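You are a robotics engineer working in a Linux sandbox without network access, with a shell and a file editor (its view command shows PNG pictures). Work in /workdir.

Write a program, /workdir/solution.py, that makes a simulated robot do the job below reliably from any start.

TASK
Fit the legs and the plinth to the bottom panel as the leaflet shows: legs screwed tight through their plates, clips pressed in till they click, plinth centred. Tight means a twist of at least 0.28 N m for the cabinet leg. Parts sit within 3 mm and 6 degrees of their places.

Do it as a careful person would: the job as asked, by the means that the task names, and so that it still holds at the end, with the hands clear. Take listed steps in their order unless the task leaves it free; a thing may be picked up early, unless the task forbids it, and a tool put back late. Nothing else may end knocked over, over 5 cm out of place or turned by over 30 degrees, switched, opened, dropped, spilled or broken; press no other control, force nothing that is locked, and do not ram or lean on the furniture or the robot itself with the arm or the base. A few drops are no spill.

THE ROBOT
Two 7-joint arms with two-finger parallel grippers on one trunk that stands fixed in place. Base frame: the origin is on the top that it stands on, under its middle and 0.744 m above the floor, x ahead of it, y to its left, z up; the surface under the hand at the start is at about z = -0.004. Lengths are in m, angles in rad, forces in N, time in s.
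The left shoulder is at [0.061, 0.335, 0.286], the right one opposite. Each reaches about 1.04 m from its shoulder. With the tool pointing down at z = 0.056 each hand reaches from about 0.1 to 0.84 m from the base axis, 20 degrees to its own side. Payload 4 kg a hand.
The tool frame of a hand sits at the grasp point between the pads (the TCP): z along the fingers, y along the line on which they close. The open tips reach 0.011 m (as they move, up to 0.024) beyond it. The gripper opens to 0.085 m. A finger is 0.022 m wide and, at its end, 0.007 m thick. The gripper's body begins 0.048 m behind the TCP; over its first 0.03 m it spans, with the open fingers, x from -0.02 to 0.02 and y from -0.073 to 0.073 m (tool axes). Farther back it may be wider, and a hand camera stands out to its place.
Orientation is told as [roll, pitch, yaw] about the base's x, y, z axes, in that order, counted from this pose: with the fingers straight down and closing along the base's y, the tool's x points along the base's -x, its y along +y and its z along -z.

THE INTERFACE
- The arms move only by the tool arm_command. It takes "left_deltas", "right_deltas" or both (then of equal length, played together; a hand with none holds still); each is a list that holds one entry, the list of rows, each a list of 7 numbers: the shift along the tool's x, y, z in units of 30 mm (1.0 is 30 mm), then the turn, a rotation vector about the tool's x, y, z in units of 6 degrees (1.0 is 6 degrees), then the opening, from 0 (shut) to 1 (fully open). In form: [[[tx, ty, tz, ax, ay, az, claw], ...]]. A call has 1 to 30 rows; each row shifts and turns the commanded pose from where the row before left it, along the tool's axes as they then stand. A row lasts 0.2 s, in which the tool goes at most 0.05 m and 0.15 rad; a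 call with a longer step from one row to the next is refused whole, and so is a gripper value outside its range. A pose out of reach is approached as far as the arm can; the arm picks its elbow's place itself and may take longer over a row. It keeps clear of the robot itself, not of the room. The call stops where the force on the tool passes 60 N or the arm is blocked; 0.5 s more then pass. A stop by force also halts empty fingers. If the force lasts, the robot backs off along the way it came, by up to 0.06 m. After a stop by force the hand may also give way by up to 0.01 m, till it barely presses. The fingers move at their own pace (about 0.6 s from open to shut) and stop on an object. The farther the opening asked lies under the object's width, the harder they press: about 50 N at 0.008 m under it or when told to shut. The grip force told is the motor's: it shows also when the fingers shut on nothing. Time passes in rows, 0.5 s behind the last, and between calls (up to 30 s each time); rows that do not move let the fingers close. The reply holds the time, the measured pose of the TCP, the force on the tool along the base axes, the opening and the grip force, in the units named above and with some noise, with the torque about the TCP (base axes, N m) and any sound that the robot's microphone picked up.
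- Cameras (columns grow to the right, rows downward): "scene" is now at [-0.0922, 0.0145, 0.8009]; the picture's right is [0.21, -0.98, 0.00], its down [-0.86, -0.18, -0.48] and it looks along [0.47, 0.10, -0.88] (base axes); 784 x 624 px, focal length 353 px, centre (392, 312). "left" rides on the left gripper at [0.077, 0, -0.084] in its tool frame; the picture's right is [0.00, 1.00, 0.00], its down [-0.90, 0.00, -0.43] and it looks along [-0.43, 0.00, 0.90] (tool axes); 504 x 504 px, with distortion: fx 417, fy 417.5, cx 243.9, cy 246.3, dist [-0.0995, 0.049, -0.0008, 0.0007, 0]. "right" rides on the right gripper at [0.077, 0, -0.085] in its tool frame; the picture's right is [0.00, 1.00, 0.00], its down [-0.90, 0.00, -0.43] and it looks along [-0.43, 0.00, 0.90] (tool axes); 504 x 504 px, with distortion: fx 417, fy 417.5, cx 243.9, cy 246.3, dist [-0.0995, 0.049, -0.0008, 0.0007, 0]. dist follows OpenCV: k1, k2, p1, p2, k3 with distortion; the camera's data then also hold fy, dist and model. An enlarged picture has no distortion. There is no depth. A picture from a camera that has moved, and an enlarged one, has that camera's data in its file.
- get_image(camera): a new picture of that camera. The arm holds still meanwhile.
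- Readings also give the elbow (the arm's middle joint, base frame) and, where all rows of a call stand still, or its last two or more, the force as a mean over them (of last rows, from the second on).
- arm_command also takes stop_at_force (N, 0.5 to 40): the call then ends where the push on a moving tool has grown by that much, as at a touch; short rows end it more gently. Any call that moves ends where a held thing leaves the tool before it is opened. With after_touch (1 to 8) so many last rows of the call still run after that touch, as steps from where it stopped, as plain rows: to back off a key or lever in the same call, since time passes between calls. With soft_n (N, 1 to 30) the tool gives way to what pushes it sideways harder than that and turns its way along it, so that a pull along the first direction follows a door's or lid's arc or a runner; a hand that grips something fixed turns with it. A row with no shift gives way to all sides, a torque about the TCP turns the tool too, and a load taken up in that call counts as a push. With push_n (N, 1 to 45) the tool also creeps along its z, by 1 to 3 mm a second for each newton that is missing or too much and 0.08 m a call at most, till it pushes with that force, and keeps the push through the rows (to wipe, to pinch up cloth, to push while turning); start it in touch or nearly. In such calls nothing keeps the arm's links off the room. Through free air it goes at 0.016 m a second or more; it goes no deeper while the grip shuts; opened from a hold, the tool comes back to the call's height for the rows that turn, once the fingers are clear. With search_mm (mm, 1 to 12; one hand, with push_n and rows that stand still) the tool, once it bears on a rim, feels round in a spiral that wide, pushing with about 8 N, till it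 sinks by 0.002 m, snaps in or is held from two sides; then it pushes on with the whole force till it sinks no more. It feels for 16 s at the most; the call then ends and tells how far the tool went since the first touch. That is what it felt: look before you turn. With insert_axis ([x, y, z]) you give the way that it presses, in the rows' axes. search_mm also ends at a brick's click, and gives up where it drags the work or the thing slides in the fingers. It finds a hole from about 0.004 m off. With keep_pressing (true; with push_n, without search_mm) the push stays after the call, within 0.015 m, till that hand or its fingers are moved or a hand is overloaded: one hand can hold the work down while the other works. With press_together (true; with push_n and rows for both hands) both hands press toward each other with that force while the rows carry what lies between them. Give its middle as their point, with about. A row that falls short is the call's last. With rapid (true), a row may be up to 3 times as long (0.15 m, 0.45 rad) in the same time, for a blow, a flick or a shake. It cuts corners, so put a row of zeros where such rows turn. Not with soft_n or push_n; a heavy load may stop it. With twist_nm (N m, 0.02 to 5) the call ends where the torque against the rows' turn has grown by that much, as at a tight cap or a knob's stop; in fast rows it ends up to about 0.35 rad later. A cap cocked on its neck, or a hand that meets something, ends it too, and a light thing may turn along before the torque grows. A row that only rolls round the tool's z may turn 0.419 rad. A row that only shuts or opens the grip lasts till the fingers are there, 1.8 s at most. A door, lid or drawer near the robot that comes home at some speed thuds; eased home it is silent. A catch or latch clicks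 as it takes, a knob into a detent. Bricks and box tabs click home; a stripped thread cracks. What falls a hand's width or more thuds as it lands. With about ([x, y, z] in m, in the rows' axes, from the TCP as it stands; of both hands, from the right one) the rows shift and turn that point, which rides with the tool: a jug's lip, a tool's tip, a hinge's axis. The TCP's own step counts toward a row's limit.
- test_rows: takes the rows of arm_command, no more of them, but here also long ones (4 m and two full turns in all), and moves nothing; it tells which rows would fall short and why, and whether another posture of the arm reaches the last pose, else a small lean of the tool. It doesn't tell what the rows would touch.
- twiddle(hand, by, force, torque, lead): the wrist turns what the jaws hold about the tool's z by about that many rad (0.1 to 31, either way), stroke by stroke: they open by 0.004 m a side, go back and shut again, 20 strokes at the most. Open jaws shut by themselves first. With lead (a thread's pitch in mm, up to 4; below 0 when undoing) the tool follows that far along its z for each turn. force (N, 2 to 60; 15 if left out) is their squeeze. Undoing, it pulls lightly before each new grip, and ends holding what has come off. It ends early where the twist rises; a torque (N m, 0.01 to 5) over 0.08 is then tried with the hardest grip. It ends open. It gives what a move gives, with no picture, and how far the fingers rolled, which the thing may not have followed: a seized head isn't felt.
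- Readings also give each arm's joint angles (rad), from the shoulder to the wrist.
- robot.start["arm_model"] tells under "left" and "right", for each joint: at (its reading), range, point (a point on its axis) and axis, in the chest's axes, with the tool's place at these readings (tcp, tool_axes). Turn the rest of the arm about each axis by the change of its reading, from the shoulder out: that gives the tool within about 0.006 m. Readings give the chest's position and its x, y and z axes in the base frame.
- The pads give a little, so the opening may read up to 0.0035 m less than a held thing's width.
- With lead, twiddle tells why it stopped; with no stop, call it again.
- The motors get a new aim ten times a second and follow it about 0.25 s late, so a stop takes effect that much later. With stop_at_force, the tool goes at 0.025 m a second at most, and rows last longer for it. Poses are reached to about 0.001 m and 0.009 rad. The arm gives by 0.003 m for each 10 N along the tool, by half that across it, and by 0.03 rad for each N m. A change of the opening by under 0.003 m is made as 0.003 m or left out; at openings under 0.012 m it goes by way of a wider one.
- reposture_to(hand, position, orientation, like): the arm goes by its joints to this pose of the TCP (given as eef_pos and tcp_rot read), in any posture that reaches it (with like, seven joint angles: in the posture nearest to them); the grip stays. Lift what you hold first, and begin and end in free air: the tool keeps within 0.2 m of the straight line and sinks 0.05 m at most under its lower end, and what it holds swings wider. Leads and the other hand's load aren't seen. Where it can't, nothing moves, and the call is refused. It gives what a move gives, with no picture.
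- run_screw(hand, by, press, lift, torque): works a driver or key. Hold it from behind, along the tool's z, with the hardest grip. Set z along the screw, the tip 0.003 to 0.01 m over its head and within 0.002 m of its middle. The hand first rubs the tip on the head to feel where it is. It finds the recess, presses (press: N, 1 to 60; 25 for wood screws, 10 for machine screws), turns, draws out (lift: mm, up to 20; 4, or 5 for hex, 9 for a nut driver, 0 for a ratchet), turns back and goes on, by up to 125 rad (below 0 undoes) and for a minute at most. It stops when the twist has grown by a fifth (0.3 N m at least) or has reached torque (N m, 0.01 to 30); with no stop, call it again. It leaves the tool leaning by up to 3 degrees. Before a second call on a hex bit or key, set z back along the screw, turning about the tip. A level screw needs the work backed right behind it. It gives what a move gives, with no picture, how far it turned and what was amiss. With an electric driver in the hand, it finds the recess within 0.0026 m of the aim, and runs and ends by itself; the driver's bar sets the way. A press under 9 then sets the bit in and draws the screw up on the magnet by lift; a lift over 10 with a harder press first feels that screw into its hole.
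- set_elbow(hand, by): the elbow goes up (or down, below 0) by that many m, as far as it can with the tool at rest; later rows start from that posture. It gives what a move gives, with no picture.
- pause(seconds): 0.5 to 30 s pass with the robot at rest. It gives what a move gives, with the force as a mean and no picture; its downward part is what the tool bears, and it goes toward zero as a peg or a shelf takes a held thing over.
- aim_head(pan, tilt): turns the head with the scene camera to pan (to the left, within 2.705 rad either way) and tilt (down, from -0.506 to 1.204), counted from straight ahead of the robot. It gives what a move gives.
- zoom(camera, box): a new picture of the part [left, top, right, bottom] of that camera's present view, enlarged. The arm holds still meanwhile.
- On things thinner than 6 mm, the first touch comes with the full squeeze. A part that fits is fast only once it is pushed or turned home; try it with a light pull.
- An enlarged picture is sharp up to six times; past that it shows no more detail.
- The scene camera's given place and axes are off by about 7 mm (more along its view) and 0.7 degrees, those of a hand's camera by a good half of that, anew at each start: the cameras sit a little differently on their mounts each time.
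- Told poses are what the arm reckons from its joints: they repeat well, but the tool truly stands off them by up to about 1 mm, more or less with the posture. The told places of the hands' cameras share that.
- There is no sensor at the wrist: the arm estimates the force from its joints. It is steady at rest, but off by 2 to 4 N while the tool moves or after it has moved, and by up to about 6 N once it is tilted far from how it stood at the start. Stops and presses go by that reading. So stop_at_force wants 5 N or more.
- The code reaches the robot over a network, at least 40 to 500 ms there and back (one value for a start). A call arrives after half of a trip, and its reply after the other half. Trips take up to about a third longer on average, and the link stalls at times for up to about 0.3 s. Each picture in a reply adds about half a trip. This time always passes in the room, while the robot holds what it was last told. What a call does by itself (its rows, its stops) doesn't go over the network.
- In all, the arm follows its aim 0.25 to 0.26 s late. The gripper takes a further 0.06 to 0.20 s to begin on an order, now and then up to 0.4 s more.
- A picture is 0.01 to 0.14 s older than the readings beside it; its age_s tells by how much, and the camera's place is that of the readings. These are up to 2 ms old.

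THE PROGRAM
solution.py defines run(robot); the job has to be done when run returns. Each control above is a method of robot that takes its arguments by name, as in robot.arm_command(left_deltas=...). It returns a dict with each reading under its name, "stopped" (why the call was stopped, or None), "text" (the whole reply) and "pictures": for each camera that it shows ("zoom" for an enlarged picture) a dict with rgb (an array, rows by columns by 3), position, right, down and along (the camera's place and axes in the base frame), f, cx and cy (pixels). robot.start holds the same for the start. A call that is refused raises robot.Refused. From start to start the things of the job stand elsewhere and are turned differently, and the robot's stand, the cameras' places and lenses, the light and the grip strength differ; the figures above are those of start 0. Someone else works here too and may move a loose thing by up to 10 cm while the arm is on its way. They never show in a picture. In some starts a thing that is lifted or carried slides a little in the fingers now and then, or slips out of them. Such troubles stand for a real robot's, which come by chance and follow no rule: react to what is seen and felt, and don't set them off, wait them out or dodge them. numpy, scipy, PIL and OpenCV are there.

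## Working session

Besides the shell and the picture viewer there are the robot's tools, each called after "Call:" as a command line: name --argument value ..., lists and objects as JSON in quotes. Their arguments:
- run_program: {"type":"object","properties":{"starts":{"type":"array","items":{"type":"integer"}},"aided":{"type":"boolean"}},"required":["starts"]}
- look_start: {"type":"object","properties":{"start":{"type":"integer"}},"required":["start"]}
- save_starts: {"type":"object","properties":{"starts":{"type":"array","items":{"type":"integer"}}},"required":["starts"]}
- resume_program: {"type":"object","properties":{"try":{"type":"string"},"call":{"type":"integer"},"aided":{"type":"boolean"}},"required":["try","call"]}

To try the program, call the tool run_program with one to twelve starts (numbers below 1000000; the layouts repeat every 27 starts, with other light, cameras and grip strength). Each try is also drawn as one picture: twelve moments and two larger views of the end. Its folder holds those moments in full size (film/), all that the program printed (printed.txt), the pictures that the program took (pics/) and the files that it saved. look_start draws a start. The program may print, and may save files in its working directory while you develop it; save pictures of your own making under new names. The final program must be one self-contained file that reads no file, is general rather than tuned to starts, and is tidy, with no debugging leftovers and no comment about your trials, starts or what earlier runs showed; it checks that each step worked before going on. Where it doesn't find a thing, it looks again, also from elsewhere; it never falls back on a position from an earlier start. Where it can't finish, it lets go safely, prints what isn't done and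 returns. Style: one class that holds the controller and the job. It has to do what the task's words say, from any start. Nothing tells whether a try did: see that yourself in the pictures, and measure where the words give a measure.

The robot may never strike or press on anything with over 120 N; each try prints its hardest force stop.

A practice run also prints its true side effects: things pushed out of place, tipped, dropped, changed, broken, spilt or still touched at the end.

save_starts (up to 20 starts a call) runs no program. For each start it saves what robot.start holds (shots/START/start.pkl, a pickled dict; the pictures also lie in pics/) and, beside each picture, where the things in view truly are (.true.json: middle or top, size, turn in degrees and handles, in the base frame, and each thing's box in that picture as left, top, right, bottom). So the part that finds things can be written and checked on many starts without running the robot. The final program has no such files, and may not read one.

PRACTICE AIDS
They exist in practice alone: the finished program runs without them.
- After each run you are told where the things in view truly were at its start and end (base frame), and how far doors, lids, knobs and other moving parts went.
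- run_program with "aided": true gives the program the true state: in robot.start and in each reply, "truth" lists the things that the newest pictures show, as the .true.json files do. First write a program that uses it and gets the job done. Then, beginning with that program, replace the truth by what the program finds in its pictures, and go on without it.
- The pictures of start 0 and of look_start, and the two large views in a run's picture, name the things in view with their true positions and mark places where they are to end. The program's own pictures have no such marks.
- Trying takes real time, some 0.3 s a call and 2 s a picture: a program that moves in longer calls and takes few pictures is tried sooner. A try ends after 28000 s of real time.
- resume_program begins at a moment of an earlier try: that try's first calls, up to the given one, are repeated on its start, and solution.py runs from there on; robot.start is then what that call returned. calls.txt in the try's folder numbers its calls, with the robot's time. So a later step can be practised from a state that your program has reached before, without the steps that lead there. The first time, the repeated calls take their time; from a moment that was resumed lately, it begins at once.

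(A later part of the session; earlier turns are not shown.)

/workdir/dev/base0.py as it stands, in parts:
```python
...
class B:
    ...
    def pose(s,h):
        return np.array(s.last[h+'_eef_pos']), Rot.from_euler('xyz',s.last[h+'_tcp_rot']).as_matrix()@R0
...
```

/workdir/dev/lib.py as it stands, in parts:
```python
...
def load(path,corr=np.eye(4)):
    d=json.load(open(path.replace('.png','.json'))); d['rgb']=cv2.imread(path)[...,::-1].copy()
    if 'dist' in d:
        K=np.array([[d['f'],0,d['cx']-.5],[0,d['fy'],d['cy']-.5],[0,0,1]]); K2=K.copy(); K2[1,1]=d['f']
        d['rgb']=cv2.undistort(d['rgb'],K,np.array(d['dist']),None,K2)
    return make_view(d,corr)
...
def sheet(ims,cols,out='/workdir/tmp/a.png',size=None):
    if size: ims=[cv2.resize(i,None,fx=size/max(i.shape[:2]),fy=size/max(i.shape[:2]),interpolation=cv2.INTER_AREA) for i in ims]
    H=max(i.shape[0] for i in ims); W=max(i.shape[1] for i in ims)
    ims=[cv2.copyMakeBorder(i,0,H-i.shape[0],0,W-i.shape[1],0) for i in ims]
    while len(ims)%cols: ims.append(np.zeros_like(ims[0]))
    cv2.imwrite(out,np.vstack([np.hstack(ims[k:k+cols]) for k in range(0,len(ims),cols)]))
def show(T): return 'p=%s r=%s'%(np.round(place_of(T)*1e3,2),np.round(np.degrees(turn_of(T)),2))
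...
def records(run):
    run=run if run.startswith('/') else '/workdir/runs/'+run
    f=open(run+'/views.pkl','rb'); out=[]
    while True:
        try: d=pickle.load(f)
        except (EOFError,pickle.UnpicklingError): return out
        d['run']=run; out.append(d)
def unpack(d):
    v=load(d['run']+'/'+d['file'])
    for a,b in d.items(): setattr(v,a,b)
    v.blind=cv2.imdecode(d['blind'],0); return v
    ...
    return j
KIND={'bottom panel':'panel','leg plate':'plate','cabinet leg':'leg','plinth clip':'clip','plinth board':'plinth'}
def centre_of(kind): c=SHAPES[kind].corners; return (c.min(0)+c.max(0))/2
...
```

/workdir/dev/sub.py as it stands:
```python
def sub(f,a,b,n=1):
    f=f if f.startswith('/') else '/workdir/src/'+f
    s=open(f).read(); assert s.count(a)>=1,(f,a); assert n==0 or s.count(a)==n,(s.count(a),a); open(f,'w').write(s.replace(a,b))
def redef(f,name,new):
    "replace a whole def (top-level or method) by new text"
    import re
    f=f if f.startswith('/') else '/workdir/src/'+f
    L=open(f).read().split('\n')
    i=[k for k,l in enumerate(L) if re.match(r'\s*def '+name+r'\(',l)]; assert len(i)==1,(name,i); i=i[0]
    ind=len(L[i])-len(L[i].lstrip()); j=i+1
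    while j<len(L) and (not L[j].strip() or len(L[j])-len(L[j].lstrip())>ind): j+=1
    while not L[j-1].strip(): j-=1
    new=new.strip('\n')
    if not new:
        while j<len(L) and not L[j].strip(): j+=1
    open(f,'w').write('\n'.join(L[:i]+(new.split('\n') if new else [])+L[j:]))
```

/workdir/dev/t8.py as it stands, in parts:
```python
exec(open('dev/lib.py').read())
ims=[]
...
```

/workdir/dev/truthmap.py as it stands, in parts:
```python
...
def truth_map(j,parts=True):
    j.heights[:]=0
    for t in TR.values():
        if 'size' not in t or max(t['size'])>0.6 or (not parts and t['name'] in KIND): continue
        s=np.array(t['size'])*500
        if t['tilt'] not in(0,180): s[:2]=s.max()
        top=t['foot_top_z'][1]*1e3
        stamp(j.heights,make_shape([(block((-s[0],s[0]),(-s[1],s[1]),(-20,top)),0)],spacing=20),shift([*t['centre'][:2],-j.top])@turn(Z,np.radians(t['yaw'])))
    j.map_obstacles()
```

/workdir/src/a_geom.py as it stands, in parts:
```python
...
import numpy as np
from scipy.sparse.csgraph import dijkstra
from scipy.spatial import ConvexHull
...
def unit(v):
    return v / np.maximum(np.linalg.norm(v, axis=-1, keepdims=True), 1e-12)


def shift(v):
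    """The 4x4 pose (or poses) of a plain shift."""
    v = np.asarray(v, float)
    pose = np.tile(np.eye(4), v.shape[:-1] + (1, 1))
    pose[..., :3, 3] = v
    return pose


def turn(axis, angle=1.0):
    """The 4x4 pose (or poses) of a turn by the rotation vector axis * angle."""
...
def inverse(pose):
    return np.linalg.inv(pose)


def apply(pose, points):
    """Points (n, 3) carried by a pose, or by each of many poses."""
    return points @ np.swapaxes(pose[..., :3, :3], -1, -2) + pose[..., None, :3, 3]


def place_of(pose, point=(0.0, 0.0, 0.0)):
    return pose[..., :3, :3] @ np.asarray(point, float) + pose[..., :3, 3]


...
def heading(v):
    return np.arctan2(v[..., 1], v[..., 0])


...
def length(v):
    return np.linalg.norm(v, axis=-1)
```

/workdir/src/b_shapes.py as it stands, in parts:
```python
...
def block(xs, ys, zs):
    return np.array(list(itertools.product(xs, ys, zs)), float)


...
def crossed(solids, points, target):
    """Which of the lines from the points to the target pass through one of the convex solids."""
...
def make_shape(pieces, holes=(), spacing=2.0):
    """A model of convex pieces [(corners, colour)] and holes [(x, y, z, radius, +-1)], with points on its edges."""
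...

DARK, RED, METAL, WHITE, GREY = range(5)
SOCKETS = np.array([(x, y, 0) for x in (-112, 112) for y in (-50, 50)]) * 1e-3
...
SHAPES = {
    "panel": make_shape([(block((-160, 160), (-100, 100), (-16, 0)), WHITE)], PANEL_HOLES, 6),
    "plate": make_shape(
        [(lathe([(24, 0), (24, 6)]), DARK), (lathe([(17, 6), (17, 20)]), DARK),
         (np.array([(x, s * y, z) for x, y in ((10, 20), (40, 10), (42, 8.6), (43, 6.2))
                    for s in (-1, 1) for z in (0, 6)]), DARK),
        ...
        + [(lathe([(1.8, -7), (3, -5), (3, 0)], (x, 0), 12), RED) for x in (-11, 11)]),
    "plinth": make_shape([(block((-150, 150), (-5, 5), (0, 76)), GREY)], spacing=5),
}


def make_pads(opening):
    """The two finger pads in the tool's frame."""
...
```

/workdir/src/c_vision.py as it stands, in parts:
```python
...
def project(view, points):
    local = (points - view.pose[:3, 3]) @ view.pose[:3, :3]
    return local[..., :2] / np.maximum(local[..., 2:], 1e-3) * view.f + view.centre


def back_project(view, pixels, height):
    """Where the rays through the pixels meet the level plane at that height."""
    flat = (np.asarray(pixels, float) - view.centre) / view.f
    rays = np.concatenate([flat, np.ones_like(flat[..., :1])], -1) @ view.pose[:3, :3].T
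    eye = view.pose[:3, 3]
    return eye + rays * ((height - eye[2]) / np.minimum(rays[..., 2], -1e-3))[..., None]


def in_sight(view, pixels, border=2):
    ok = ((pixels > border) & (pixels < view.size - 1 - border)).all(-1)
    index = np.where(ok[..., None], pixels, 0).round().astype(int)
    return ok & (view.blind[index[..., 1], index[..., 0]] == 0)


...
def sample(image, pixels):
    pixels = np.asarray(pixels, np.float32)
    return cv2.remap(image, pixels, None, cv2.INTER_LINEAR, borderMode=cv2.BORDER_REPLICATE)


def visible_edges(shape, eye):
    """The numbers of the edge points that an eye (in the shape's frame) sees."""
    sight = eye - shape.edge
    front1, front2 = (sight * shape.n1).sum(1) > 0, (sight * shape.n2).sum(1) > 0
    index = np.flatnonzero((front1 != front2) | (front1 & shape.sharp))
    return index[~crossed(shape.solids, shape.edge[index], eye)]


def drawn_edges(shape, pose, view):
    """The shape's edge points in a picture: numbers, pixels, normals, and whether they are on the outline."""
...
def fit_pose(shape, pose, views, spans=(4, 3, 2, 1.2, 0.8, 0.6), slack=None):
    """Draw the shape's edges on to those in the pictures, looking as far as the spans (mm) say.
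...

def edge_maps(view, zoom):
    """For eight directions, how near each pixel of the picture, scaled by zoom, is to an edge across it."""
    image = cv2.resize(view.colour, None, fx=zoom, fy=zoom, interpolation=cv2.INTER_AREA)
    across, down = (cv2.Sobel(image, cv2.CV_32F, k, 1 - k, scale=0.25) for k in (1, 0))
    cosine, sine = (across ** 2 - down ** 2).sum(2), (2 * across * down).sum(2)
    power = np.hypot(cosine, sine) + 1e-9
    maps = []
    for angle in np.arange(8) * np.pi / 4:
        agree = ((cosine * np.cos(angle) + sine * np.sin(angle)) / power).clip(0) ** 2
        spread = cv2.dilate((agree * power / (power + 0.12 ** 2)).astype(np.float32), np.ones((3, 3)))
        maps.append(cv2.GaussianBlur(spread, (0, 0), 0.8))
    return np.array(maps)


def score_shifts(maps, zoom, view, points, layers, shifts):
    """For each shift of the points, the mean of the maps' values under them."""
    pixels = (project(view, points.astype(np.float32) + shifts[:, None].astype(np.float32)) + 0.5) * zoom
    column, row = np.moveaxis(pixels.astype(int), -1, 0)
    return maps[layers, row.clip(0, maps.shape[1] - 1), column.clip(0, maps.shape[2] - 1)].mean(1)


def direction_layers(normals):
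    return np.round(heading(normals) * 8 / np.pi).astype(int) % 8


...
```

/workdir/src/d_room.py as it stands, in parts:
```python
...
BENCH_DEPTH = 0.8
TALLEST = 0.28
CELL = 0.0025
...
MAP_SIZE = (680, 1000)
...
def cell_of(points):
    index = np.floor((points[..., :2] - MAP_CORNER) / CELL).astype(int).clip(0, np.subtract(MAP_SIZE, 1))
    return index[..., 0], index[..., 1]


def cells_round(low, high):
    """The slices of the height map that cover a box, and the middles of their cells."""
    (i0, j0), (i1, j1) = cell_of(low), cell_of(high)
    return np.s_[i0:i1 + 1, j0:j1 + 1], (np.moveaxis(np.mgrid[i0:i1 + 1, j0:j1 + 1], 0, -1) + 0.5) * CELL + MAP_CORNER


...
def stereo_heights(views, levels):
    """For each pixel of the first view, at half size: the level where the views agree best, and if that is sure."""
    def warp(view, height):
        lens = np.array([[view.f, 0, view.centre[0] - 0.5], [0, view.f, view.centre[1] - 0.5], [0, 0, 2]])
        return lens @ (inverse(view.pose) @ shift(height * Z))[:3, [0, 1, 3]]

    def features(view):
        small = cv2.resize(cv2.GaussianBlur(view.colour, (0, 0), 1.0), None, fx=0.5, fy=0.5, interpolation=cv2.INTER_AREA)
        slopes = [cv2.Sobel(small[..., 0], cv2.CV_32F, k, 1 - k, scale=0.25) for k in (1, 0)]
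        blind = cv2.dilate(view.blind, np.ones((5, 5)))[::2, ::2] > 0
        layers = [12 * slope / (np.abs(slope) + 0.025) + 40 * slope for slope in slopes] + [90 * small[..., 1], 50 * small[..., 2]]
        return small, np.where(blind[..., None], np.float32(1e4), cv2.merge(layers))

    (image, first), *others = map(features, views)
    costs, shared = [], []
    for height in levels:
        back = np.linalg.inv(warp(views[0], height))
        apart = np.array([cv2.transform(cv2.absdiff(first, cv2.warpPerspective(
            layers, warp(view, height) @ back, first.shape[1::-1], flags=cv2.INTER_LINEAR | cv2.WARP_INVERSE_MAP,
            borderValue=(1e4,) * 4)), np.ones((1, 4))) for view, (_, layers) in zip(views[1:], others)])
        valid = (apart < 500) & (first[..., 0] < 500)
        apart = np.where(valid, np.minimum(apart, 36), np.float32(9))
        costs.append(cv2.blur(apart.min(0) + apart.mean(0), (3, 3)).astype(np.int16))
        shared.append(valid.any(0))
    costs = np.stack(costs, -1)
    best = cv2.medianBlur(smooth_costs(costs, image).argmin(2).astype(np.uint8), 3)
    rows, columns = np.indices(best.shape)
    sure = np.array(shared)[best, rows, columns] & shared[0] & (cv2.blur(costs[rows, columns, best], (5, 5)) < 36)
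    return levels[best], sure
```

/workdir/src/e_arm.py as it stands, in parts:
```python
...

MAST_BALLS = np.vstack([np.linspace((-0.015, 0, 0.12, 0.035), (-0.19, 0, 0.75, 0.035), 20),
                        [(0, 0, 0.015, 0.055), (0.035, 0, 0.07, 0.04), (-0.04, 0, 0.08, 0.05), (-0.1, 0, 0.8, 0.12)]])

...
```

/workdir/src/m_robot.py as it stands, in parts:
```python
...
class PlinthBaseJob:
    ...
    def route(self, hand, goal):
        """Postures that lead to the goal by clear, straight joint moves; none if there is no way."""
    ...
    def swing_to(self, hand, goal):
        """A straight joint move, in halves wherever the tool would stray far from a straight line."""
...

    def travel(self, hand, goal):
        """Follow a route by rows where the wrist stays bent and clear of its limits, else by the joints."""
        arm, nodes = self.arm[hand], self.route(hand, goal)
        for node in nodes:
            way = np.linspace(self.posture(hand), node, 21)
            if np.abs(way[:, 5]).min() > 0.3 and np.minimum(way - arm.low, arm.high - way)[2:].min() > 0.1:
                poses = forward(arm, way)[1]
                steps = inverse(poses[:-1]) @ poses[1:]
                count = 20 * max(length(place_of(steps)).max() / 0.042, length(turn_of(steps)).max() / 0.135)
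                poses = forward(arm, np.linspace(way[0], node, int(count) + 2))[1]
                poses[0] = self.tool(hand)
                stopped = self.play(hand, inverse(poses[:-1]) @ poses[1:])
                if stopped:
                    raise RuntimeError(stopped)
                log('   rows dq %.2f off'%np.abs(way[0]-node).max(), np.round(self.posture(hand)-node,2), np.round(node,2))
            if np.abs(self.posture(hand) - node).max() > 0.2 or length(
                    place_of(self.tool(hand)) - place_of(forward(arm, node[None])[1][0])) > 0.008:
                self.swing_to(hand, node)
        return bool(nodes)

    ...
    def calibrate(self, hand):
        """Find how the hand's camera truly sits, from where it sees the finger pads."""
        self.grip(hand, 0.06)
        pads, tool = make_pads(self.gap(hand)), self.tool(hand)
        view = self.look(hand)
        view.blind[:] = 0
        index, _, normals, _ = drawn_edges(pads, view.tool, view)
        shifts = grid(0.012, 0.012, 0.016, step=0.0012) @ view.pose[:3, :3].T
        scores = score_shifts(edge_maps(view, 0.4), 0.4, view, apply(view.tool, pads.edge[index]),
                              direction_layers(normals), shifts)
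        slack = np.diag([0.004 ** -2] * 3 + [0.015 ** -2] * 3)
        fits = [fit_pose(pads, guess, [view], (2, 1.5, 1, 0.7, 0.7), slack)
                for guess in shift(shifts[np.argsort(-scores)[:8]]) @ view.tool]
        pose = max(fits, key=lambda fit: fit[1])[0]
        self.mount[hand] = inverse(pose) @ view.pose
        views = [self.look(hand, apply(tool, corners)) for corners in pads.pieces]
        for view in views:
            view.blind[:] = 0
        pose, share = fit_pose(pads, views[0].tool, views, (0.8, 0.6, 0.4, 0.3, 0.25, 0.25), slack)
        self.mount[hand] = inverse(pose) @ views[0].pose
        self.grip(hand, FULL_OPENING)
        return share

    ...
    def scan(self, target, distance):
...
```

```bash
cd /workdir && grep -hE "reposture|rows dq|FAIL|leant|STOP|make_room" runs/012_start*/trace.txt | sed 's/F \[.*w 0.08[0-9]* [0-9.]*//; s/real [^ ]*//' | cut -c1-160;  for r in runs/012*; do echo $r $(grep -c "> scan.*0.52" $r/trace.txt) $(grep "#" $r/trace.txt | tail -1 | cut -c1-40); done
```

```text
> make_room right 
   rows dq 0.58 off [ 0.16 -0.01  0.13  0.    0.02  0.   -0.03] [ 0.4  -0.15 -0.    1.75 -0.    1.4   2.28]
   rows dq 0.96 off [ 0.3  -0.01  0.32  0.01 -0.02 -0.01  0.02] [ 0.71  0.06  0.    1.4   0.37  1.74 -1.71]
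   #21 t=24.9(+1.9)  reposture l p [0.3702, 0.2053, 0.4487]  dq 0.32 off 0.12 q [ 0.82  0.06  0.12  1.41  0.36  1.74 -1.7 ]  
   rows dq 1.41 off [ 0.18  0.    0.36  0.01 -0.2   0.    0.11] [-0.38  0.46 -0.    0.88  0.06  1.45 -0.15]
   #28 t=33.7(+1.9)  reposture l p [0.6123, 0.5681, 0.4487]  dq 0.36 off 0.05 q [-0.35  0.46  0.05  0.87  0.03  1.45 -0.13]  
   rows dq 0.52 off [-0.16 -0.   -0.14 -0.   -0.01  0.    0.02] [ 0.98 -0.04 -0.    1.62 -0.49  1.73  2.15]
   rows dq 0.73 off [ 0.14 -0.01  0.03  0.01  0.03 -0.02 -0.1 ] [ 0.19 -0.59 -0.    1.8  -0.19  1.75  1.36]
   rows dq 0.60 off [-0.04  0.01 -0.08 -0.01  0.05  0.01 -0.03] [ 0.16  0.55 -0.    0.87  0.1   1.17 -0.18]
   rows dq 1.47 off [-0.7  -0.05 -0.26 -0.   -0.19  0.24  0.39] [ 1.34 -0.48  0.    1.89 -0.43  1.49  0.7 ]
   #53 t=70.7(+3.5)  reposture l p [-0.0239, 0.1166, 0.4374]  dq 0.70 off 0.03 q [ 1.31 -0.47 -0.01  1.88 -0.44  1.5   0.72]  
   rows dq 0.38 off [ 0.1   0.    0.07 -0.    0.02 -0.   -0.02] [ 0.97 -0.18  0.12  1.44 -0.41  1.36  0.78]
   rows dq 1.24 off [ 0.24  0.05  0.68  0.02 -0.71  0.06  0.34] [-0.17  0.97  0.    0.88  0.16  0.96 -0.43]
   #61 t=87.4(+3.7)  reposture l p [0.7946, 0.4964, 0.151]  dq 0.71 off 0.01 q [-0.17  0.96  0.01  0.88  0.15  0.95 -0.42]  
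   rows dq 1.15 off [ 0.16  0.    0.22  0.01 -0.17 -0.04  0.15] [ 0.21  0.47  0.    1.88  0.48  0.57 -1.11]
   #68 t=94.9(+1.3)  reposture l p [0.5591, 0.3007, 0.1505]  dq 0.22 off 0.03 q [ 0.23  0.47  0.03  1.89  0.47  0.56 -1.1 ]  
   rows dq 0.93 off [ 0.09 -0.    0.14  0.01 -0.05  0.01  0.03] [ 0.74  0.34 -0.    1.06 -0.36  1.65  1.31]
   rows dq 0.58 off [ 0.11 -0.01  0.13  0.01 -0.01 -0.01  0.01] [-0.3   0.08  0.    1.4   0.36  1.74 -1.75]
   rows dq 1.16 off [ 0.19 -0.    0.04 -0.    0.05  0.01 -0.15] [ 0.49 -0.57  0.    1.79  0.04  1.75  0.06]
   rows dq 0.66 off [ 0.28 -0.01  0.31  0.   -0.02 -0.    0.02] [ 0.05  0.1  -0.    1.38  0.2   1.35 -0.59]
   #38 t=35.3(+2.4)  reposture l p [0.5091, 0.3646, 0.4451]  dq 0.31 off 0.09 q [ 0.13  0.09  0.09  1.39  0.19  1.35 -0.58]  
   rows dq 1.83 off [-0.11  0.02 -0.23 -0.02  0.13  0.   -0.07] [-0.3   0.46  0.    0.88 -0.1   1.44  0.3 ]
   #45 t=43.1(+1.3)  reposture r p [0.6433, -0.4767, 0.4449]  dq 0.23 off 0.00 q [-0.3   0.46  0.    0.88 -0.1   1.44  0.29]  
   rows dq 0.53 off [-0.14  0.01 -0.22 -0.01  0.1  -0.02 -0.06] [ 0.09  0.34 -0.    1.16 -0.35  1.29  0.44]
   #52 t=50.5(+2.0)  reposture r p [0.6102, -0.1791, 0.433]  dq 0.22 off 0.03 q [ 0.06  0.34 -0.04  1.16 -0.34  1.28  0.44]  
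   rows dq 0.66 off [ 0.4  -0.02  0.18  0.01  0.06  0.02 -0.22] [-0.74 -0.4   0.    1.77  0.09  1.81 -0.27]
   #59 t=58.1(+1.8)  reposture l p [0.1398, 0.4387, 0.4275]  dq 0.40 off 0.02 q [-0.72 -0.39  0.01  1.77  0.1   1.81 -0.28]  
   rows dq 1.26 off [-0.19  0.02 -0.23 -0.    0.19 -0.04 -0.18] [-0.04  0.29  0.    2.18 -0.51  0.41  1.01]
   #66 t=66.6(+1.4)  reposture l p [0.4741, 0.2856, 0.154]  dq 0.23 off 0.01 q [-0.04  0.29 -0.    2.18 -0.52  0.4   1.01]  
   rows dq 0.29 off [-0.13  0.01 -0.18 -0.    0.13 -0.04 -0.12] [ 0.25  0.4   0.    1.99 -0.52  0.55  1.22]
> make_room right 
   rows dq 0.59 off [ 0.21 -0.01  0.17  0.    0.04  0.   -0.05] [ 0.4  -0.15 -0.    1.75 -0.    1.4   2.27]
   #20 t=26.1(+1.7)  reposture r p [0.3314, -0.2138, 0.3864]  dq 0.21 off 0.02 q [ 0.42 -0.15  0.01  1.75  0.01  1.4   2.26]  
   rows dq 1.36 off [-0.48 -0.01 -0.39 -0.01 -0.05 -0.03  0.09] [ 1.15 -0.13 -0.    1.6   0.36  1.72 -1.63]
   #22 t=33.4(+2.3)  reposture l p [0.2567, 0.1527, 0.4476]  dq 0.48 off 0.06 q [ 1.09 -0.13 -0.05  1.6   0.36  1.71 -1.62]  
   rows dq 1.38 off [ 0.19  0.01  0.43  0.01 -0.26  0.02  0.12] [ 0.05  0.49 -0.    0.82  0.02  1.47 -0.05]
   #29 t=46.0(+3.0)  reposture l p [0.6722, 0.3079, 0.4478]  dq 0.43 off 0.02 q [ 0.05  0.5   0.02  0.81  0.01  1.48 -0.04]  
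> make_room right 
FAIL scan no clear way for the left arm
   rows dq 0.66 off [-0.36 -0.   -0.31 -0.01 -0.02  0.03  0.05] [ 1.09 -0.11 -0.    1.72 -0.49  1.78  2.01]
   #36 t=56.2(+2.1)  reposture r p [0.0212, -0.0931, 0.4264]  dq 0.36 off 0.04 q [ 1.05 -0.11 -0.03  1.73 -0.5   1.78  2.03]  
   rows dq 1.24 off [-0.03  0.   -0.01 -0.   -0.01  0.    0.01] [ 0.41 -0.56 -0.    1.8  -0.04  1.71  0.65]
   rows dq 1.44 off [-0.65 -0.03 -0.36 -0.01 -0.15  0.15  0.26] [ 1.14 -0.34  0.    1.83 -0.47  1.51  0.92]
   #49 t=79.2(+2.9)  reposture l p [0.0215, 0.0784, 0.4356]  dq 0.65 off 0.02 q [ 1.15 -0.35  0.    1.83 -0.46  1.51  0.9 ]  
   rows dq 0.67 off [-0.16  0.01 -0.21 -0.01  0.05  0.01 -0.04] [0.56 0.18 0.   1.3  0.02 1.31 0.53]
   #56 t=90.1(+2.4)  reposture r p [0.4835, -0.0705, 0.438]  dq 0.21 off 0.02 q [ 0.54  0.18 -0.02  1.3   0.02  1.31  0.52]  
> make_room right 
   rows dq 0.71 off [-0.03  0.02 -0.05 -0.04  0.02  0.03 -0.  ] [ 0.6   0.12 -0.    0.5  -0.    1.    0.37]
   rows dq 1.54 off [ 0.54  0.04  0.79  0.02 -0.27  0.02  0.2 ] [-0.41  0.24  0.    1.2   0.05  1.34 -0.11]
   #64 t=109.8(+3.0)  reposture l p [0.5301, 0.5505, 0.4476]  dq 0.79 off 0.02 q [-0.4   0.24  0.02  1.2   0.04  1.35 -0.1 ]  
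   rows dq 1.32 off [-0.09 -0.   -0.07 -0.   -0.01 -0.    0.02] [ 0.71 -0.15 -0.    1.8   0.11  1.8  -0.15]
   rows dq 0.66 off [-0.17  0.02 -0.3  -0.01  0.31 -0.01 -0.23] [ 0.06  0.7   0.    1.4  -0.23  0.73  0.61]
   #77 t=131.8(+2.0)  reposture l p [0.6971, 0.2455, 0.1625]  dq 0.31 off 0.01 q [ 0.05  0.7  -0.01  1.4  -0.22  0.73  0.61]  
   rows dq 0.41 off [ 0.07  0.    0.18 -0.   -0.19  0.02  0.1 ] [-0.15  0.89 -0.    1.02 -0.06  0.87  0.18]
   rows dq 1.83 off [-0.27  0.03 -0.35 -0.01  0.15 -0.05 -0.15] [-0.72  0.34 -0.    2.08 -0.48  0.85  2.12]
   #90 t=149.8(+2.8)  reposture l p [0.379, 0.4656, 0.1562]  dq 0.35 off 0.01 q [-0.73  0.34 -0.01  2.08 -0.48  0.85  2.1 ]  
runs/012_start14 6 #72 t=97.7(+1.4) real 62(+0.6) arm_co
runs/012_start2 7 #76 t=72.7(+1.4) real 49(+0.6) arm_co
runs/012_start23 9 #94 t=153.5(+1.9) real 91(+0.8) arm_c
```

```bash
cd /workdir && python3 - <<'E'
exec(open('dev/sub.py').read())
redef('m_robot.py','travel','''
    def travel(self, hand, goal):
        nodes = self.route(hand, goal)
        for node in nodes:
            self.swing_to(hand, node)
        return bool(nodes)
''')
sub('e_arm.py',"(-0.19, 0, 0.75, 0.035), 20)","(-0.19, 0, 0.75, 0.06), 20)")
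sub('e_arm.py',"(-0.1, 0, 0.8, 0.12)","(-0.1, 0, 0.8, 0.15)")
sub('b_shapes.py','''    "plinth": make_shape([(block((-150, 150), (-5, 5), (0, 76)), GREY)], spacing=5),
''','''    "plinth": make_shape([(block((-150, 150), (-5, 5), (0, 76)), GREY)], spacing=5),
    "rest": make_shape([(block((-100, 100), (-18, 18), (-6, 20)), WOOD)], spacing=5),
    "plate holder": make_shape([(block((-100, 100), (-110, 110), (-14, 0)), WOOD)], spacing=6),
    "leg holder": make_shape([(block((-75, 75), (-75, 75), (-40, 0)), WOOD)], spacing=6),
''')
sub('b_shapes.py',"DARK, RED, METAL, WHITE, GREY = range(5)","DARK, RED, METAL, WHITE, GREY, WOOD = range(6)")
sub('d_room.py','''    return levels[best], sure
''','''    rough = cv2.morphologyEx(image[..., 0], cv2.MORPH_GRADIENT, np.ones((3, 3))) > 0.12
    rough = cv2.dilate((rough & sure).astype(np.uint8), np.ones((7, 7))) > 0
    sure &= cv2.filterSpeckles(np.where(sure, best.astype(np.int16), -9), -9, 40, 2)[0] >= 0
    return levels[best], sure, rough


def scan_points(views, bench):
    """The points of the surfaces that three views from near one another show."""
    eye = place_of(views[0].pose)[2]
    levels = eye - 1 / np.arange(1 / (eye + 0.022), 1 / max(eye - TALLEST, 0.45 * eye), 0.012 / eye)
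    heights, sure, rough = stereo_heights(views, levels)
    pixels = np.moveaxis(np.indices(heights.shape)[::-1], 0, -1) * 2 + 0.5
    depth = back_project(views[0], pixels, 0) @ bench.way
    sure &= (depth > bench.front + 0.01) & (rough | (depth < bench.back - 0.03))
    return back_project(views[0], pixels, heights)[sure]


def height_map(points, bench):
    """How high the room is filled in each cell; what was not seen counts as the higher, the more of it there is."""
    heights = np.full(MAP_SIZE, -1, np.float32)
    np.maximum.at(heights, cell_of(points), np.where(points[:, 2] > 0.024, points[:, 2], 0))
    away, nearest = distance_transform_edt(heights < 0, CELL, return_indices=True)
    heights = np.maximum(cv2.medianBlur(heights[tuple(nearest)], 5), 3 * (away - 0.07)).clip(0, TALLEST)
    heights[cells_round(-9 * (X + Y), 9 * (X + Y))[1] @ bench.way[:2] < bench.front] = 0
    return heights.astype(np.float32)
''')
sub('a_geom.py',"from scipy.sparse","from scipy.ndimage import distance_transform_edt\nfrom scipy.sparse")
E
cat >> dev/lib.py <<'E'
DATA=sorted([os.path.basename(r) for r in glob.glob('/workdir/runs/01[012]_start*') if not r.endswith(('010_start0','011_start23'))],key=lambda r:int(r.split('start')[1]))
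def scans_of(run):
    R=records(run)[9:]; S=[[unpack(d) for d in R[i:i+3]] for i in range(0,len(R)-2,3)]
    return [s for s in S if s[0].pose[2,3]>0.36],[s for s in S if s[0].pose[2,3]<=0.36],R[0]['bench'],pickle.load(open('/workdir/runs/'+run+'/truth.pkl','rb'))
def map_image(H,bench,u,truth=(),k=330):
    g=np.moveaxis(np.mgrid[0:int(0.8*k),0:int(1.5*k)],0,-1)/k
    P=(bench.back-g[...,:1])*bench.way+(u+0.75-g[...,1:])*bench.along
    im=cv2.applyColorMap((np.sqrt(H[cell_of(P)].clip(0)/0.28)*255).astype(np.uint8),cv2.COLORMAP_TURBO)
    for t in truth:
        c=np.array(t['centre'])
        if KIND.get(t['name']) in('plate','leg','clip'): cv2.circle(im,(int((u+0.75-c@bench.along)*k),int((bench.back-c@bench.way)*k)),3,(255,255,255),1)
    return im
E
cat > dev/t9.py <<'E'
exec(open('dev/lib.py').read())
ims=[]
for run in DATA[:16]:
    far,near,b,tr=scans_of(run); t=time.time()
    P=np.vstack([scan_points(s,b) for s in far]); top=np.median(P[:,2]); H=height_map(P-top*Z,b)
    print(run,round(top,4),[t['foot_top_z'][0] for t in tr if t['name']=='bottom panel'],round(time.time()-t,1))
    u=np.mean([place_of(s[0].pose)@b.along for s in far])
    im=map_image(H,b,u,tr); cv2.putText(im,run[9:],(5,255),0,0.6,(255,255,255),1); ims.append(cv2.copyMakeBorder(im,2,2,2,2,0,value=(255,255,255)))
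sheet(ims,4)
E
python3 dev/t9.py
```

```text
011_start0 -0.0014 [-0.004] 1.3
012_start2 0.0033 [0.0] 1.4
011_start4 0.0052 [0.0] 1.2
011_start5 -0.0081 [-0.009] 1.2
011_start9 -0.0014 [-0.001] 1.6
010_start10 -0.0024 [-0.009] 1.2
011_start12 -0.0028 [-0.009] 1.2
012_start14 -0.0017 [-0.008] 1.2
011_start15 -0.0028 [-0.006] 1.7
011_start16 0.0047 [-0.001] 1.0
011_start18 -0.0081 [-0.007] 1.3
010_start19 -0.0003 [-0.003] 1.4
011_start20 -0.0014 [-0.01] 1.1
010_start21 0.0038 [-0.004] 1.3
011_start22 0.0052 [-0.001] 1.0
012_start23 0.0052 [-0.001] 1.7
```

View /workdir/tmp/a.png

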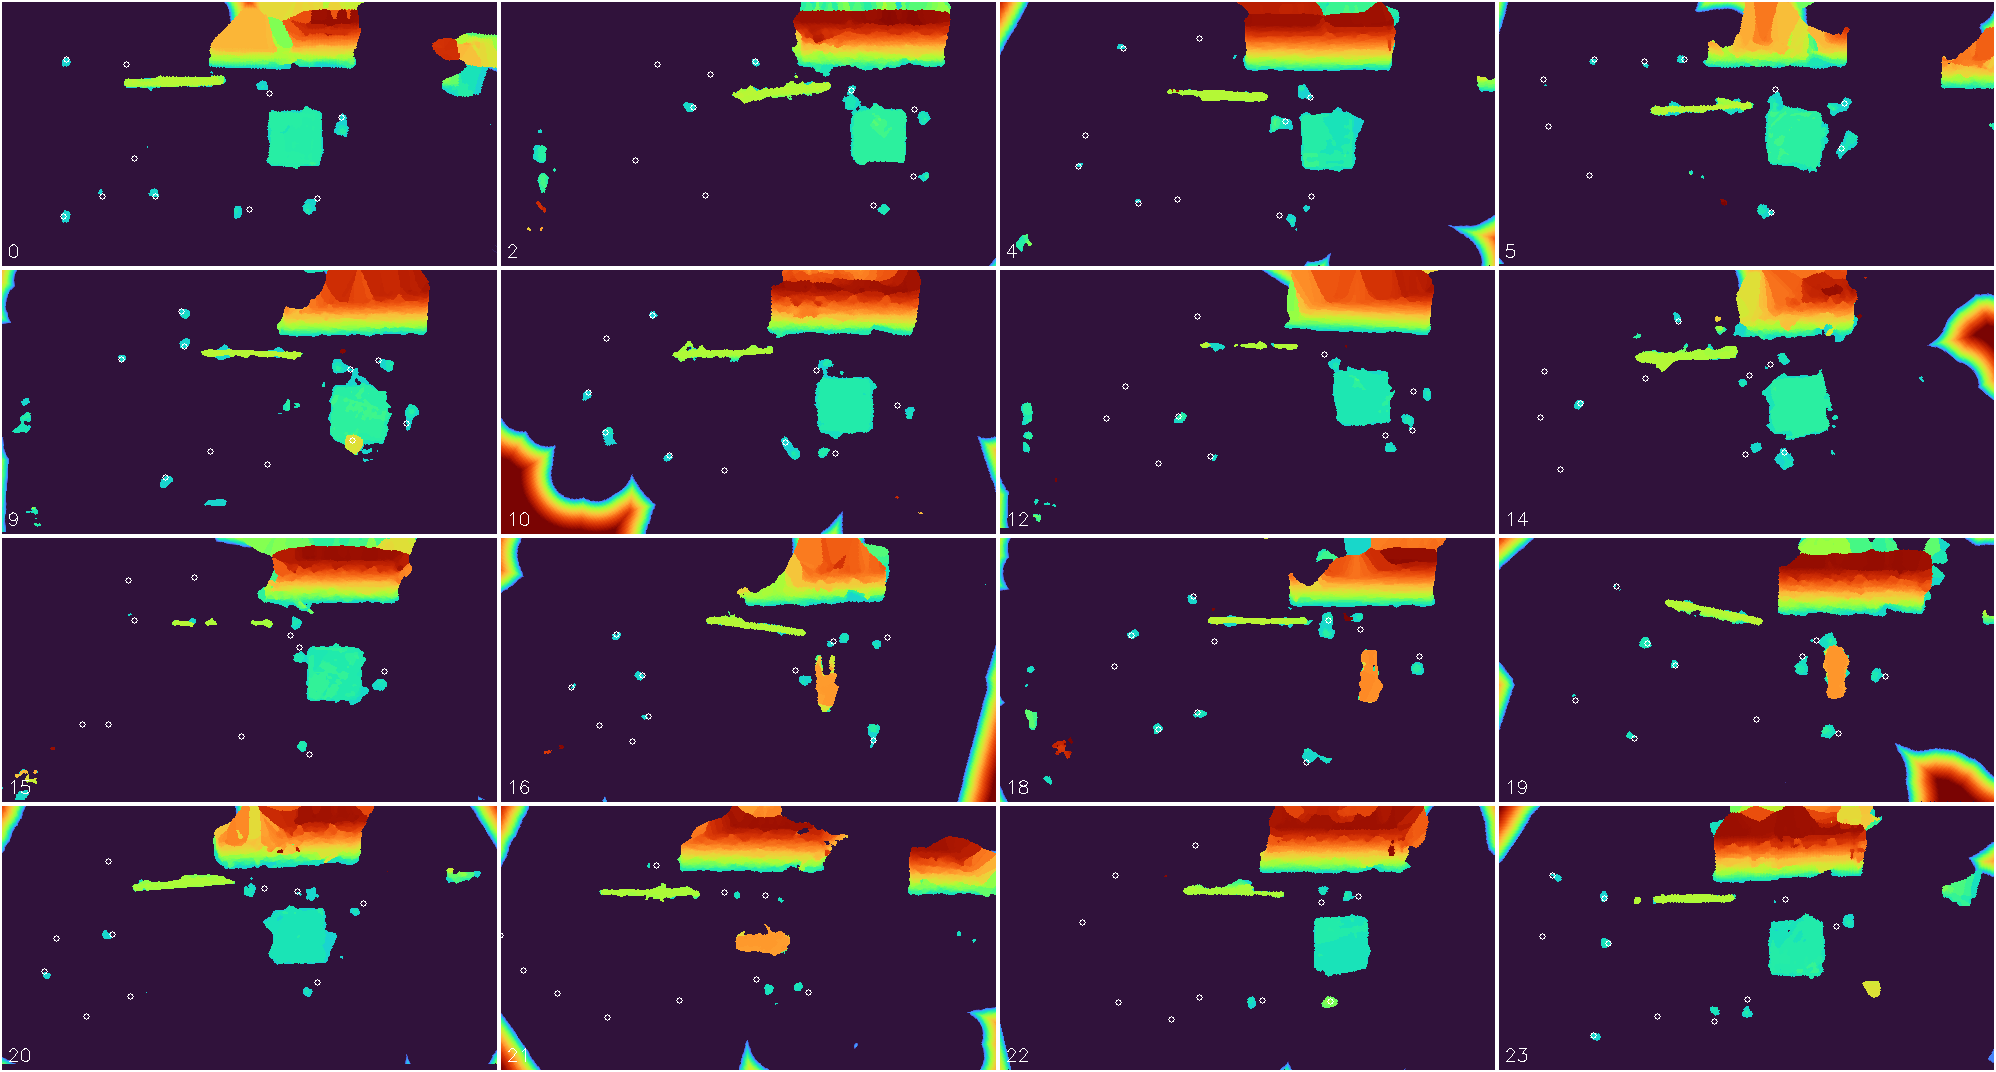

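```bash
cd /workdir && python3 - <<'E'
exec(open('dev/sub.py').read())
sub('c_vision.py','''def edge_maps(view, zoom):
    """For eight directions, how near each pixel of the picture, scaled by zoom, is to an edge across it."""
    image = cv2.resize(view.colour, None, fx=zoom, fy=zoom, interpolation=cv2.INTER_AREA)
''','''def scaled(image, zoom):
    return cv2.resize(image, None, fx=zoom, fy=zoom, interpolation=cv2.INTER_AREA)


def edge_maps(image):
    """For eight directions, how near each pixel is to an edge across it."""
''')
sub('m_robot.py',"edge_maps(view, 0.4), 0.4","edge_maps(scaled(view.colour, 0.4)), 0.4")
sub('d_room.py',"small = cv2.resize(cv2.GaussianBlur(view.colour, (0, 0), 1.0), None, fx=0.5, fy=0.5, interpolation=cv2.INTER_AREA)","small = scaled(cv2.GaussianBlur(view.colour, (0, 0), 1.0), 0.5)")
E
cat > src/f_find.py <<'E'


# ---------------------------------------------------------------- finding things

LEVEL = np.diag([0.02 ** -2] * 3 + [0.001 ** -2] * 2 + [0.4 ** -2])
RESTING = {
    "plate": [turn(X, 0), turn(X, 0.44), turn(X, -0.44), turn(Y, -0.44), turn(X, np.pi)],
    "leg": [turn(Y, 1.45), turn(Y, 1.75), turn(Y, 0), turn(Y, np.pi)],
    "clip": [turn(X, np.pi / 2), turn(Y, np.pi / 2), turn(X, np.pi), turn(X, 0), turn(X, 1.9), turn(X, 0.8)],
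}


def middle_of(shape):
    return (shape.corners.min(0) + shape.corners.max(0)) / 2


def seen_share(view, shape, pose):
    return in_sight(view, project(view, apply(pose, shape.skin))).mean()


def find_board(shape, lying, views, bench, top, taken):
    """Candidate poses of a box that lies on the bench, by the outline of its upper face in all the views."""
    cell, corners = 0.003, apply(lying, shape.corners)
    half, height = np.ptp(corners, axis=0)[:2] / 2, top + np.ptp(corners[:, 2])
    frame = shift(np.mean([place_of(view.pose) for view in views], 0) @ bench.along * bench.along
                  + (bench.back - BENCH_DEPTH / 2) * bench.way + height * Z) @ turn(Z, heading(bench.way))
    spots = apply(frame, np.moveaxis(np.mgrid[-140:140, -270:270, 0:1], 0, -1)[:, :, 0] * cell)
    evidence, count = 0, 0.3
    for view in views:
        pixels = project(view, spots)
        seen = cv2.erode(in_sight(view, pixels).astype(np.float32), np.ones((5, 5)))
        evidence, count = evidence + seen * edge_maps(sample(cv2.GaussianBlur(view.colour, (0, 0), 1), pixels)), count + seen
    evidence = evidence / count
    for thing in taken:
        local = apply(inverse(thing.pose), spots)[..., :2]
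        evidence[:, (np.abs(local) < SHAPES[thing.kind].corners.max(0)[:2] + 0.005).all(-1)] = 0
    evidence = np.pad(evidence, ((0, 0), (66, 66), (66, 66)))
    rim = np.array([[(s, t), (1, 0)] if first else [(t, s), (0, 1)]
                    for first in (0, 1) for s in (-1, 1) for t in np.linspace(-0.95, 0.95, int(half[first] / 0.01) + 3)])
    best, yaws = np.zeros(spots.shape[:2]), np.zeros(spots.shape[:2])
    for yaw in np.arange(120) * np.pi / 120:
        axes = turn(Z, yaw)[:2, :2].T
        offsets = (rim[:, 0] * half @ axes / cell).round().astype(int) + 66
        score = sum(evidence[layer, i:i + best.shape[0], j:j + best.shape[1]]
                    for (i, j), layer in zip(offsets, direction_layers((rim[:, 1] @ axes)[:, ::-1]))) / len(rim)
        yaws, best = np.where(score > best, yaw, yaws), np.maximum(score, best)
    peak = np.unravel_index(best.argmax(), best.shape)
    upper = (corners.min(0) + corners.max(0)) / 2 + np.ptp(corners[:, 2]) / 2 * Z
    pose = shift(spots[peak]) @ turn(Z, yaws[peak] + heading(bench.way)) @ shift(-upper) @ lying
    useful = sorted(views, key=lambda view: -seen_share(view, shape, pose))[:8]
    level = np.kron(np.eye(2), lying[:3, :3])
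    return (*fit_pose(shape, pose, useful, (6, 4, 3, 3), level.T @ LEVEL @ level), best.max())


def colour_maps(view):
    """How well each pixel suits a dark, a red and a metal surface, against the bench's own colour."""
    bright, red, yellow = cv2.split(cv2.GaussianBlur(view.colour, (0, 0), 1.0))
    warm = (red + yellow > 0.35) & (view.blind == 0)
    bench = np.median(view.colour[warm][::7], axis=0) if warm.mean() > 0.03 else np.array([4.8, 0.35, 0.35])
    plain = ((0.62 - (red + yellow) / (bench[1] + bench[2])) / 0.25).clip(0, 1) * (red + yellow > -0.45)
    dark = ((bench[0] + 0.35 - bright) / 0.4).clip(0, 1)
    ruddy = ((red - 0.6 * yellow - max(bench[1] - 0.6 * bench[2], 0.08) - 0.12) / 0.15).clip(0, 1)
    return np.array([plain * dark, ruddy, plain], np.float32)


def rate_part(shape, pose, views):
    """How well the pictures' colours suit a part in that pose, and cease to at its outline."""
    rates = []
    for view in views:
        eye = place_of(inverse(pose) @ view.pose)
        index = np.flatnonzero(((eye - shape.skin) * shape.outward).sum(1) > 0)
        index = index[~crossed(shape.solids, shape.skin[index], eye)]
        pixels = project(view, apply(pose, shape.skin[index]))
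        index, pixels = index[in_sight(view, pixels)], pixels[in_sight(view, pixels)].round().astype(int)
        if len(index) > 20:
            inner = silhouette(view, shape, pose, 0.002)
            outer = silhouette(view, shape, pose, 0.007) & ~inner & (view.blind == 0)
            beyond = view.suits[shape.colour.min()][outer]
            rates.append(view.suits[shape.colour[index], pixels[:, 1], pixels[:, 0]].mean() - beyond.sum() / (len(beyond) + 1))
    return np.mean(rates) if rates else 0.0


def silhouette(view, shape, pose, margin):
    mask = np.zeros(view.blind.shape, np.uint8)
    width = int(2 * margin * view.f / length(place_of(pose) - place_of(view.pose))) + 1
    for corners in shape.pieces:
        hull = cv2.convexHull(project(view, apply(pose, corners)).clip(-9999, 9999).round().astype(np.int32))
        cv2.fillConvexPoly(mask, hull, 1)
        cv2.polylines(mask, [hull], True, 1, min(width, 200))
    return mask > 0


def guess_poses(kind, view, spot, top):
    """The poses of a part at rest near the spot that suit one picture best, with their scores."""
    shape, reach, side = SHAPES[kind], 18, 75
    zoom = length(spot - place_of(view.pose)) / view.f / (0.0011 if kind == "clip" else 0.0019)
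    centre = project(view, spot)
    pixels = centre + np.moveaxis(np.mgrid[-side:side + 1, -side:side + 1][::-1], 0, -1) / zoom
    blind = ~in_sight(view, pixels)
    maps = np.concatenate([edge_maps(sample(cv2.GaussianBlur(view.colour, (0, 0), 0.4 / zoom), pixels)),
                           [sample(suits, pixels) for suits in view.suits]])
    maps[:, blind] = 0.3
    windows = np.lib.stride_tricks.sliding_window_view(maps, (2 * reach + 1,) * 2, (1, 2))
    guesses = []
    for lying in RESTING[kind]:
        round_about = kind == "leg" and abs(lying[2, 2]) > 0.9
        found = []
        for yaw in np.arange(1 if round_about else 24) * np.pi / 12:
            pose = turn(Z, yaw) @ lying @ shift(-middle_of(shape))
            height = top + 0.003 - apply(pose, shape.corners)[:, 2].min()
            placed = shift(back_project(view, centre, height)) @ pose
            eye = place_of(inverse(placed) @ view.pose)
            edges = visible_edges(shape, eye)[::2]
            skin = np.flatnonzero((unit(eye - shape.skin) * shape.outward).sum(1) > 0.3)[:50]
            at = project(view, apply(placed, np.vstack([shape.edge[edges], shape.skin[skin]])))
            along = project(view, apply(placed, shape.edge[edges] + shape.along[edges])) - at[:len(edges)]
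            layers = np.r_[direction_layers(along[:, ::-1] * [1, -1]), 8 + shape.colour[skin]]
            column, row = (((at - centre) * zoom).round().astype(int) + side - reach).clip(0, 2 * (side - reach)).T
            weights = np.r_[np.full(len(edges), 1 / len(edges)), np.full(len(skin), 0.6 / len(skin))]
            scores = np.tensordot(weights.astype(np.float32), windows[layers, row, column], 1)
            offset = np.array(np.unravel_index(scores.argmax(), scores.shape))[::-1] - reach
            found.append((scores.max(), shift(back_project(view, centre + offset / zoom, height)) @ pose))
        peaks = [found[k] for k in range(len(found)) if found[k][0] >= max(found[k - 1][0], found[(k + 1) % len(found)][0])]
        guesses += sorted(peaks, key=lambda guess: -guess[0])[:2]
    return sorted(guesses, key=lambda guess: -guess[0])


def settle_depth(shape, pose, views):
    """Slide a guess along the first view's line of sight to where the other views see the part."""
    sight = unit(place_of(views[0].pose) - place_of(pose))
    shifts = np.arange(-0.012, 0.05, 0.003)[:, None] * sight
    scores = -0.5 * length(shifts)
    for view in views[1:]:
        index, _, normals, _ = drawn_edges(shape, pose, view)
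        if len(index) > 20:
            scores += score_shifts(view.edges, view.zoom, view, apply(pose, shape.edge[index]), direction_layers(normals), shifts)
    return shift(shifts[scores.argmax()]) @ pose


def fit_part(kind, pose, views, rough=3.0):
    shape = SHAPES[kind]
    pose, share = fit_pose(shape, pose, views, np.geomspace(rough, 0.8, 5))
    return SimpleNamespace(kind=kind, pose=pose, share=share, merit=share + 0.5 * rate_part(shape, pose, views), fitted=False)


def prepare(views):
    for view in views:
        view.zoom = min(1.0, place_of(view.pose)[2] / view.f / 0.0012)
        view.suits, view.edges = colour_maps(view), edge_maps(scaled(view.colour, view.zoom))


def find_parts(views, known, open_ground, top):
    """The small parts in a scan that are not yet known; open_ground tells of points whether one may lie there."""
    view, found = views[0], []
    pixels = np.moveaxis(np.indices(view.blind.shape)[::-1], 0, -1)
    free = (view.blind == 0) & open_ground(view, pixels)
    for thing in known:
        free &= ~silhouette(view, SHAPES[thing.kind], thing.pose, 0.004) | (thing.kind in ("panel", "plate holder", "leg holder", "rest"))
    scale = view.f / (place_of(view.pose)[2] - top)
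    for colour, kinds, width, least in ((RED, ("clip",), 0.02, 0.45), (DARK, ("plate", "leg"), 0.034, 0.4)):
        left = view.suits[colour] * free
        for _ in range(9):
            _, most, _, pixel = cv2.minMaxLoc(cv2.GaussianBlur(left, (0, 0), 0.35 * width * scale, borderType=cv2.BORDER_CONSTANT))
            if most < least:
                break
            spot = back_project(view, pixel, top + 0.02)
            guesses = sorted([(*guess, kind) for kind in kinds for guess in guess_poses(kind, view, spot, top)[:3]], key=lambda guess: -guess[0])
            fits = [fit_part(kind, settle_depth(SHAPES[kind], pose, views), views) for score, pose, kind in guesses[:4]]
            best = max(fits, key=lambda part: part.merit)
            best.score = guesses[0][0]
            cv2.circle(left, pixel, int(0.7 * width * scale), 0, -1)
            found.append(best)
            if best.merit > 0.7:
                left[silhouette(view, SHAPES[best.kind], best.pose, 0.004)] = 0
    return found
E
cat > dev/t10.py <<'E'
exec(open('dev/lib.py').read())
out={}
for run in DATA:
    far,near,b,tr=scans_of(run); t=time.time(); views=[v for s in far for v in s]
    things=[]; top=-0.005; line=run[9:]
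    for kind,lyings,name in(('panel',[np.eye(4)],'bottom panel'),('plinth',[np.eye(4)],'plinth board'),('plate holder',[np.eye(4)],'plate holder'),('leg holder',[np.eye(4),turn(X,np.pi/2)],'leg holder')):
        pose,share,sc=max([find_board(SHAPES[kind],l,views,b,top,things) for l in lyings],key=lambda r:r[2])
        extra=''
        if kind=='panel':
            top=pose[2,3]-0.016
        things.append(SimpleNamespace(kind=kind,pose=pose))
        T=[x for x in tr if x['name']==name][0]
        line+=' | %s %.2f %.2f'%(np.round((place_of(pose,middle_of(SHAPES[kind]))-T['centre'])*1e3).astype(int),share,sc)
    print(line,round(time.time()-t,1)); out[run]=(things,top)
pickle.dump(out,open('tmp/boards.pkl','wb'))
E
python3 dev/t10.py
```

```text
0 | [ 3 -1  2] 0.46 0.89 | [3 0 3] 0.44 0.79 | [ 3 -1  1] 0.67 0.84 | [ 2 -1 -3] 0.52 0.83 3.1
2 | [2 1 1] 0.57 0.88 | [ 2  1 -2] 0.39 0.80 | [ 1  2 -1] 0.62 0.81 | [1 0 3] 0.51 0.84 3.2
4 | [-1  1  2] 0.45 0.88 | [-1  1 -2] 0.33 0.78 | [-1  0  1] 0.69 0.87 | [-2  2  0] 0.56 0.86 3.0
5 | [ 1 -1  0] 0.45 0.86 | [ 1 -1 -2] 0.46 0.83 | [ 1 -1  0] 0.57 0.84 | [ 0 -1 -2] 0.58 0.85 3.0Traceback (most recent call last):
  File "/workdir/dev/t10.py", line 12, in <module>
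    T=[x for x in tr if x['name']==name][0]
      ~~~~~~~~~~~~~~~~~~~~~~~~~~~~~~~~~~^^^
IndexError: list index out of range
```

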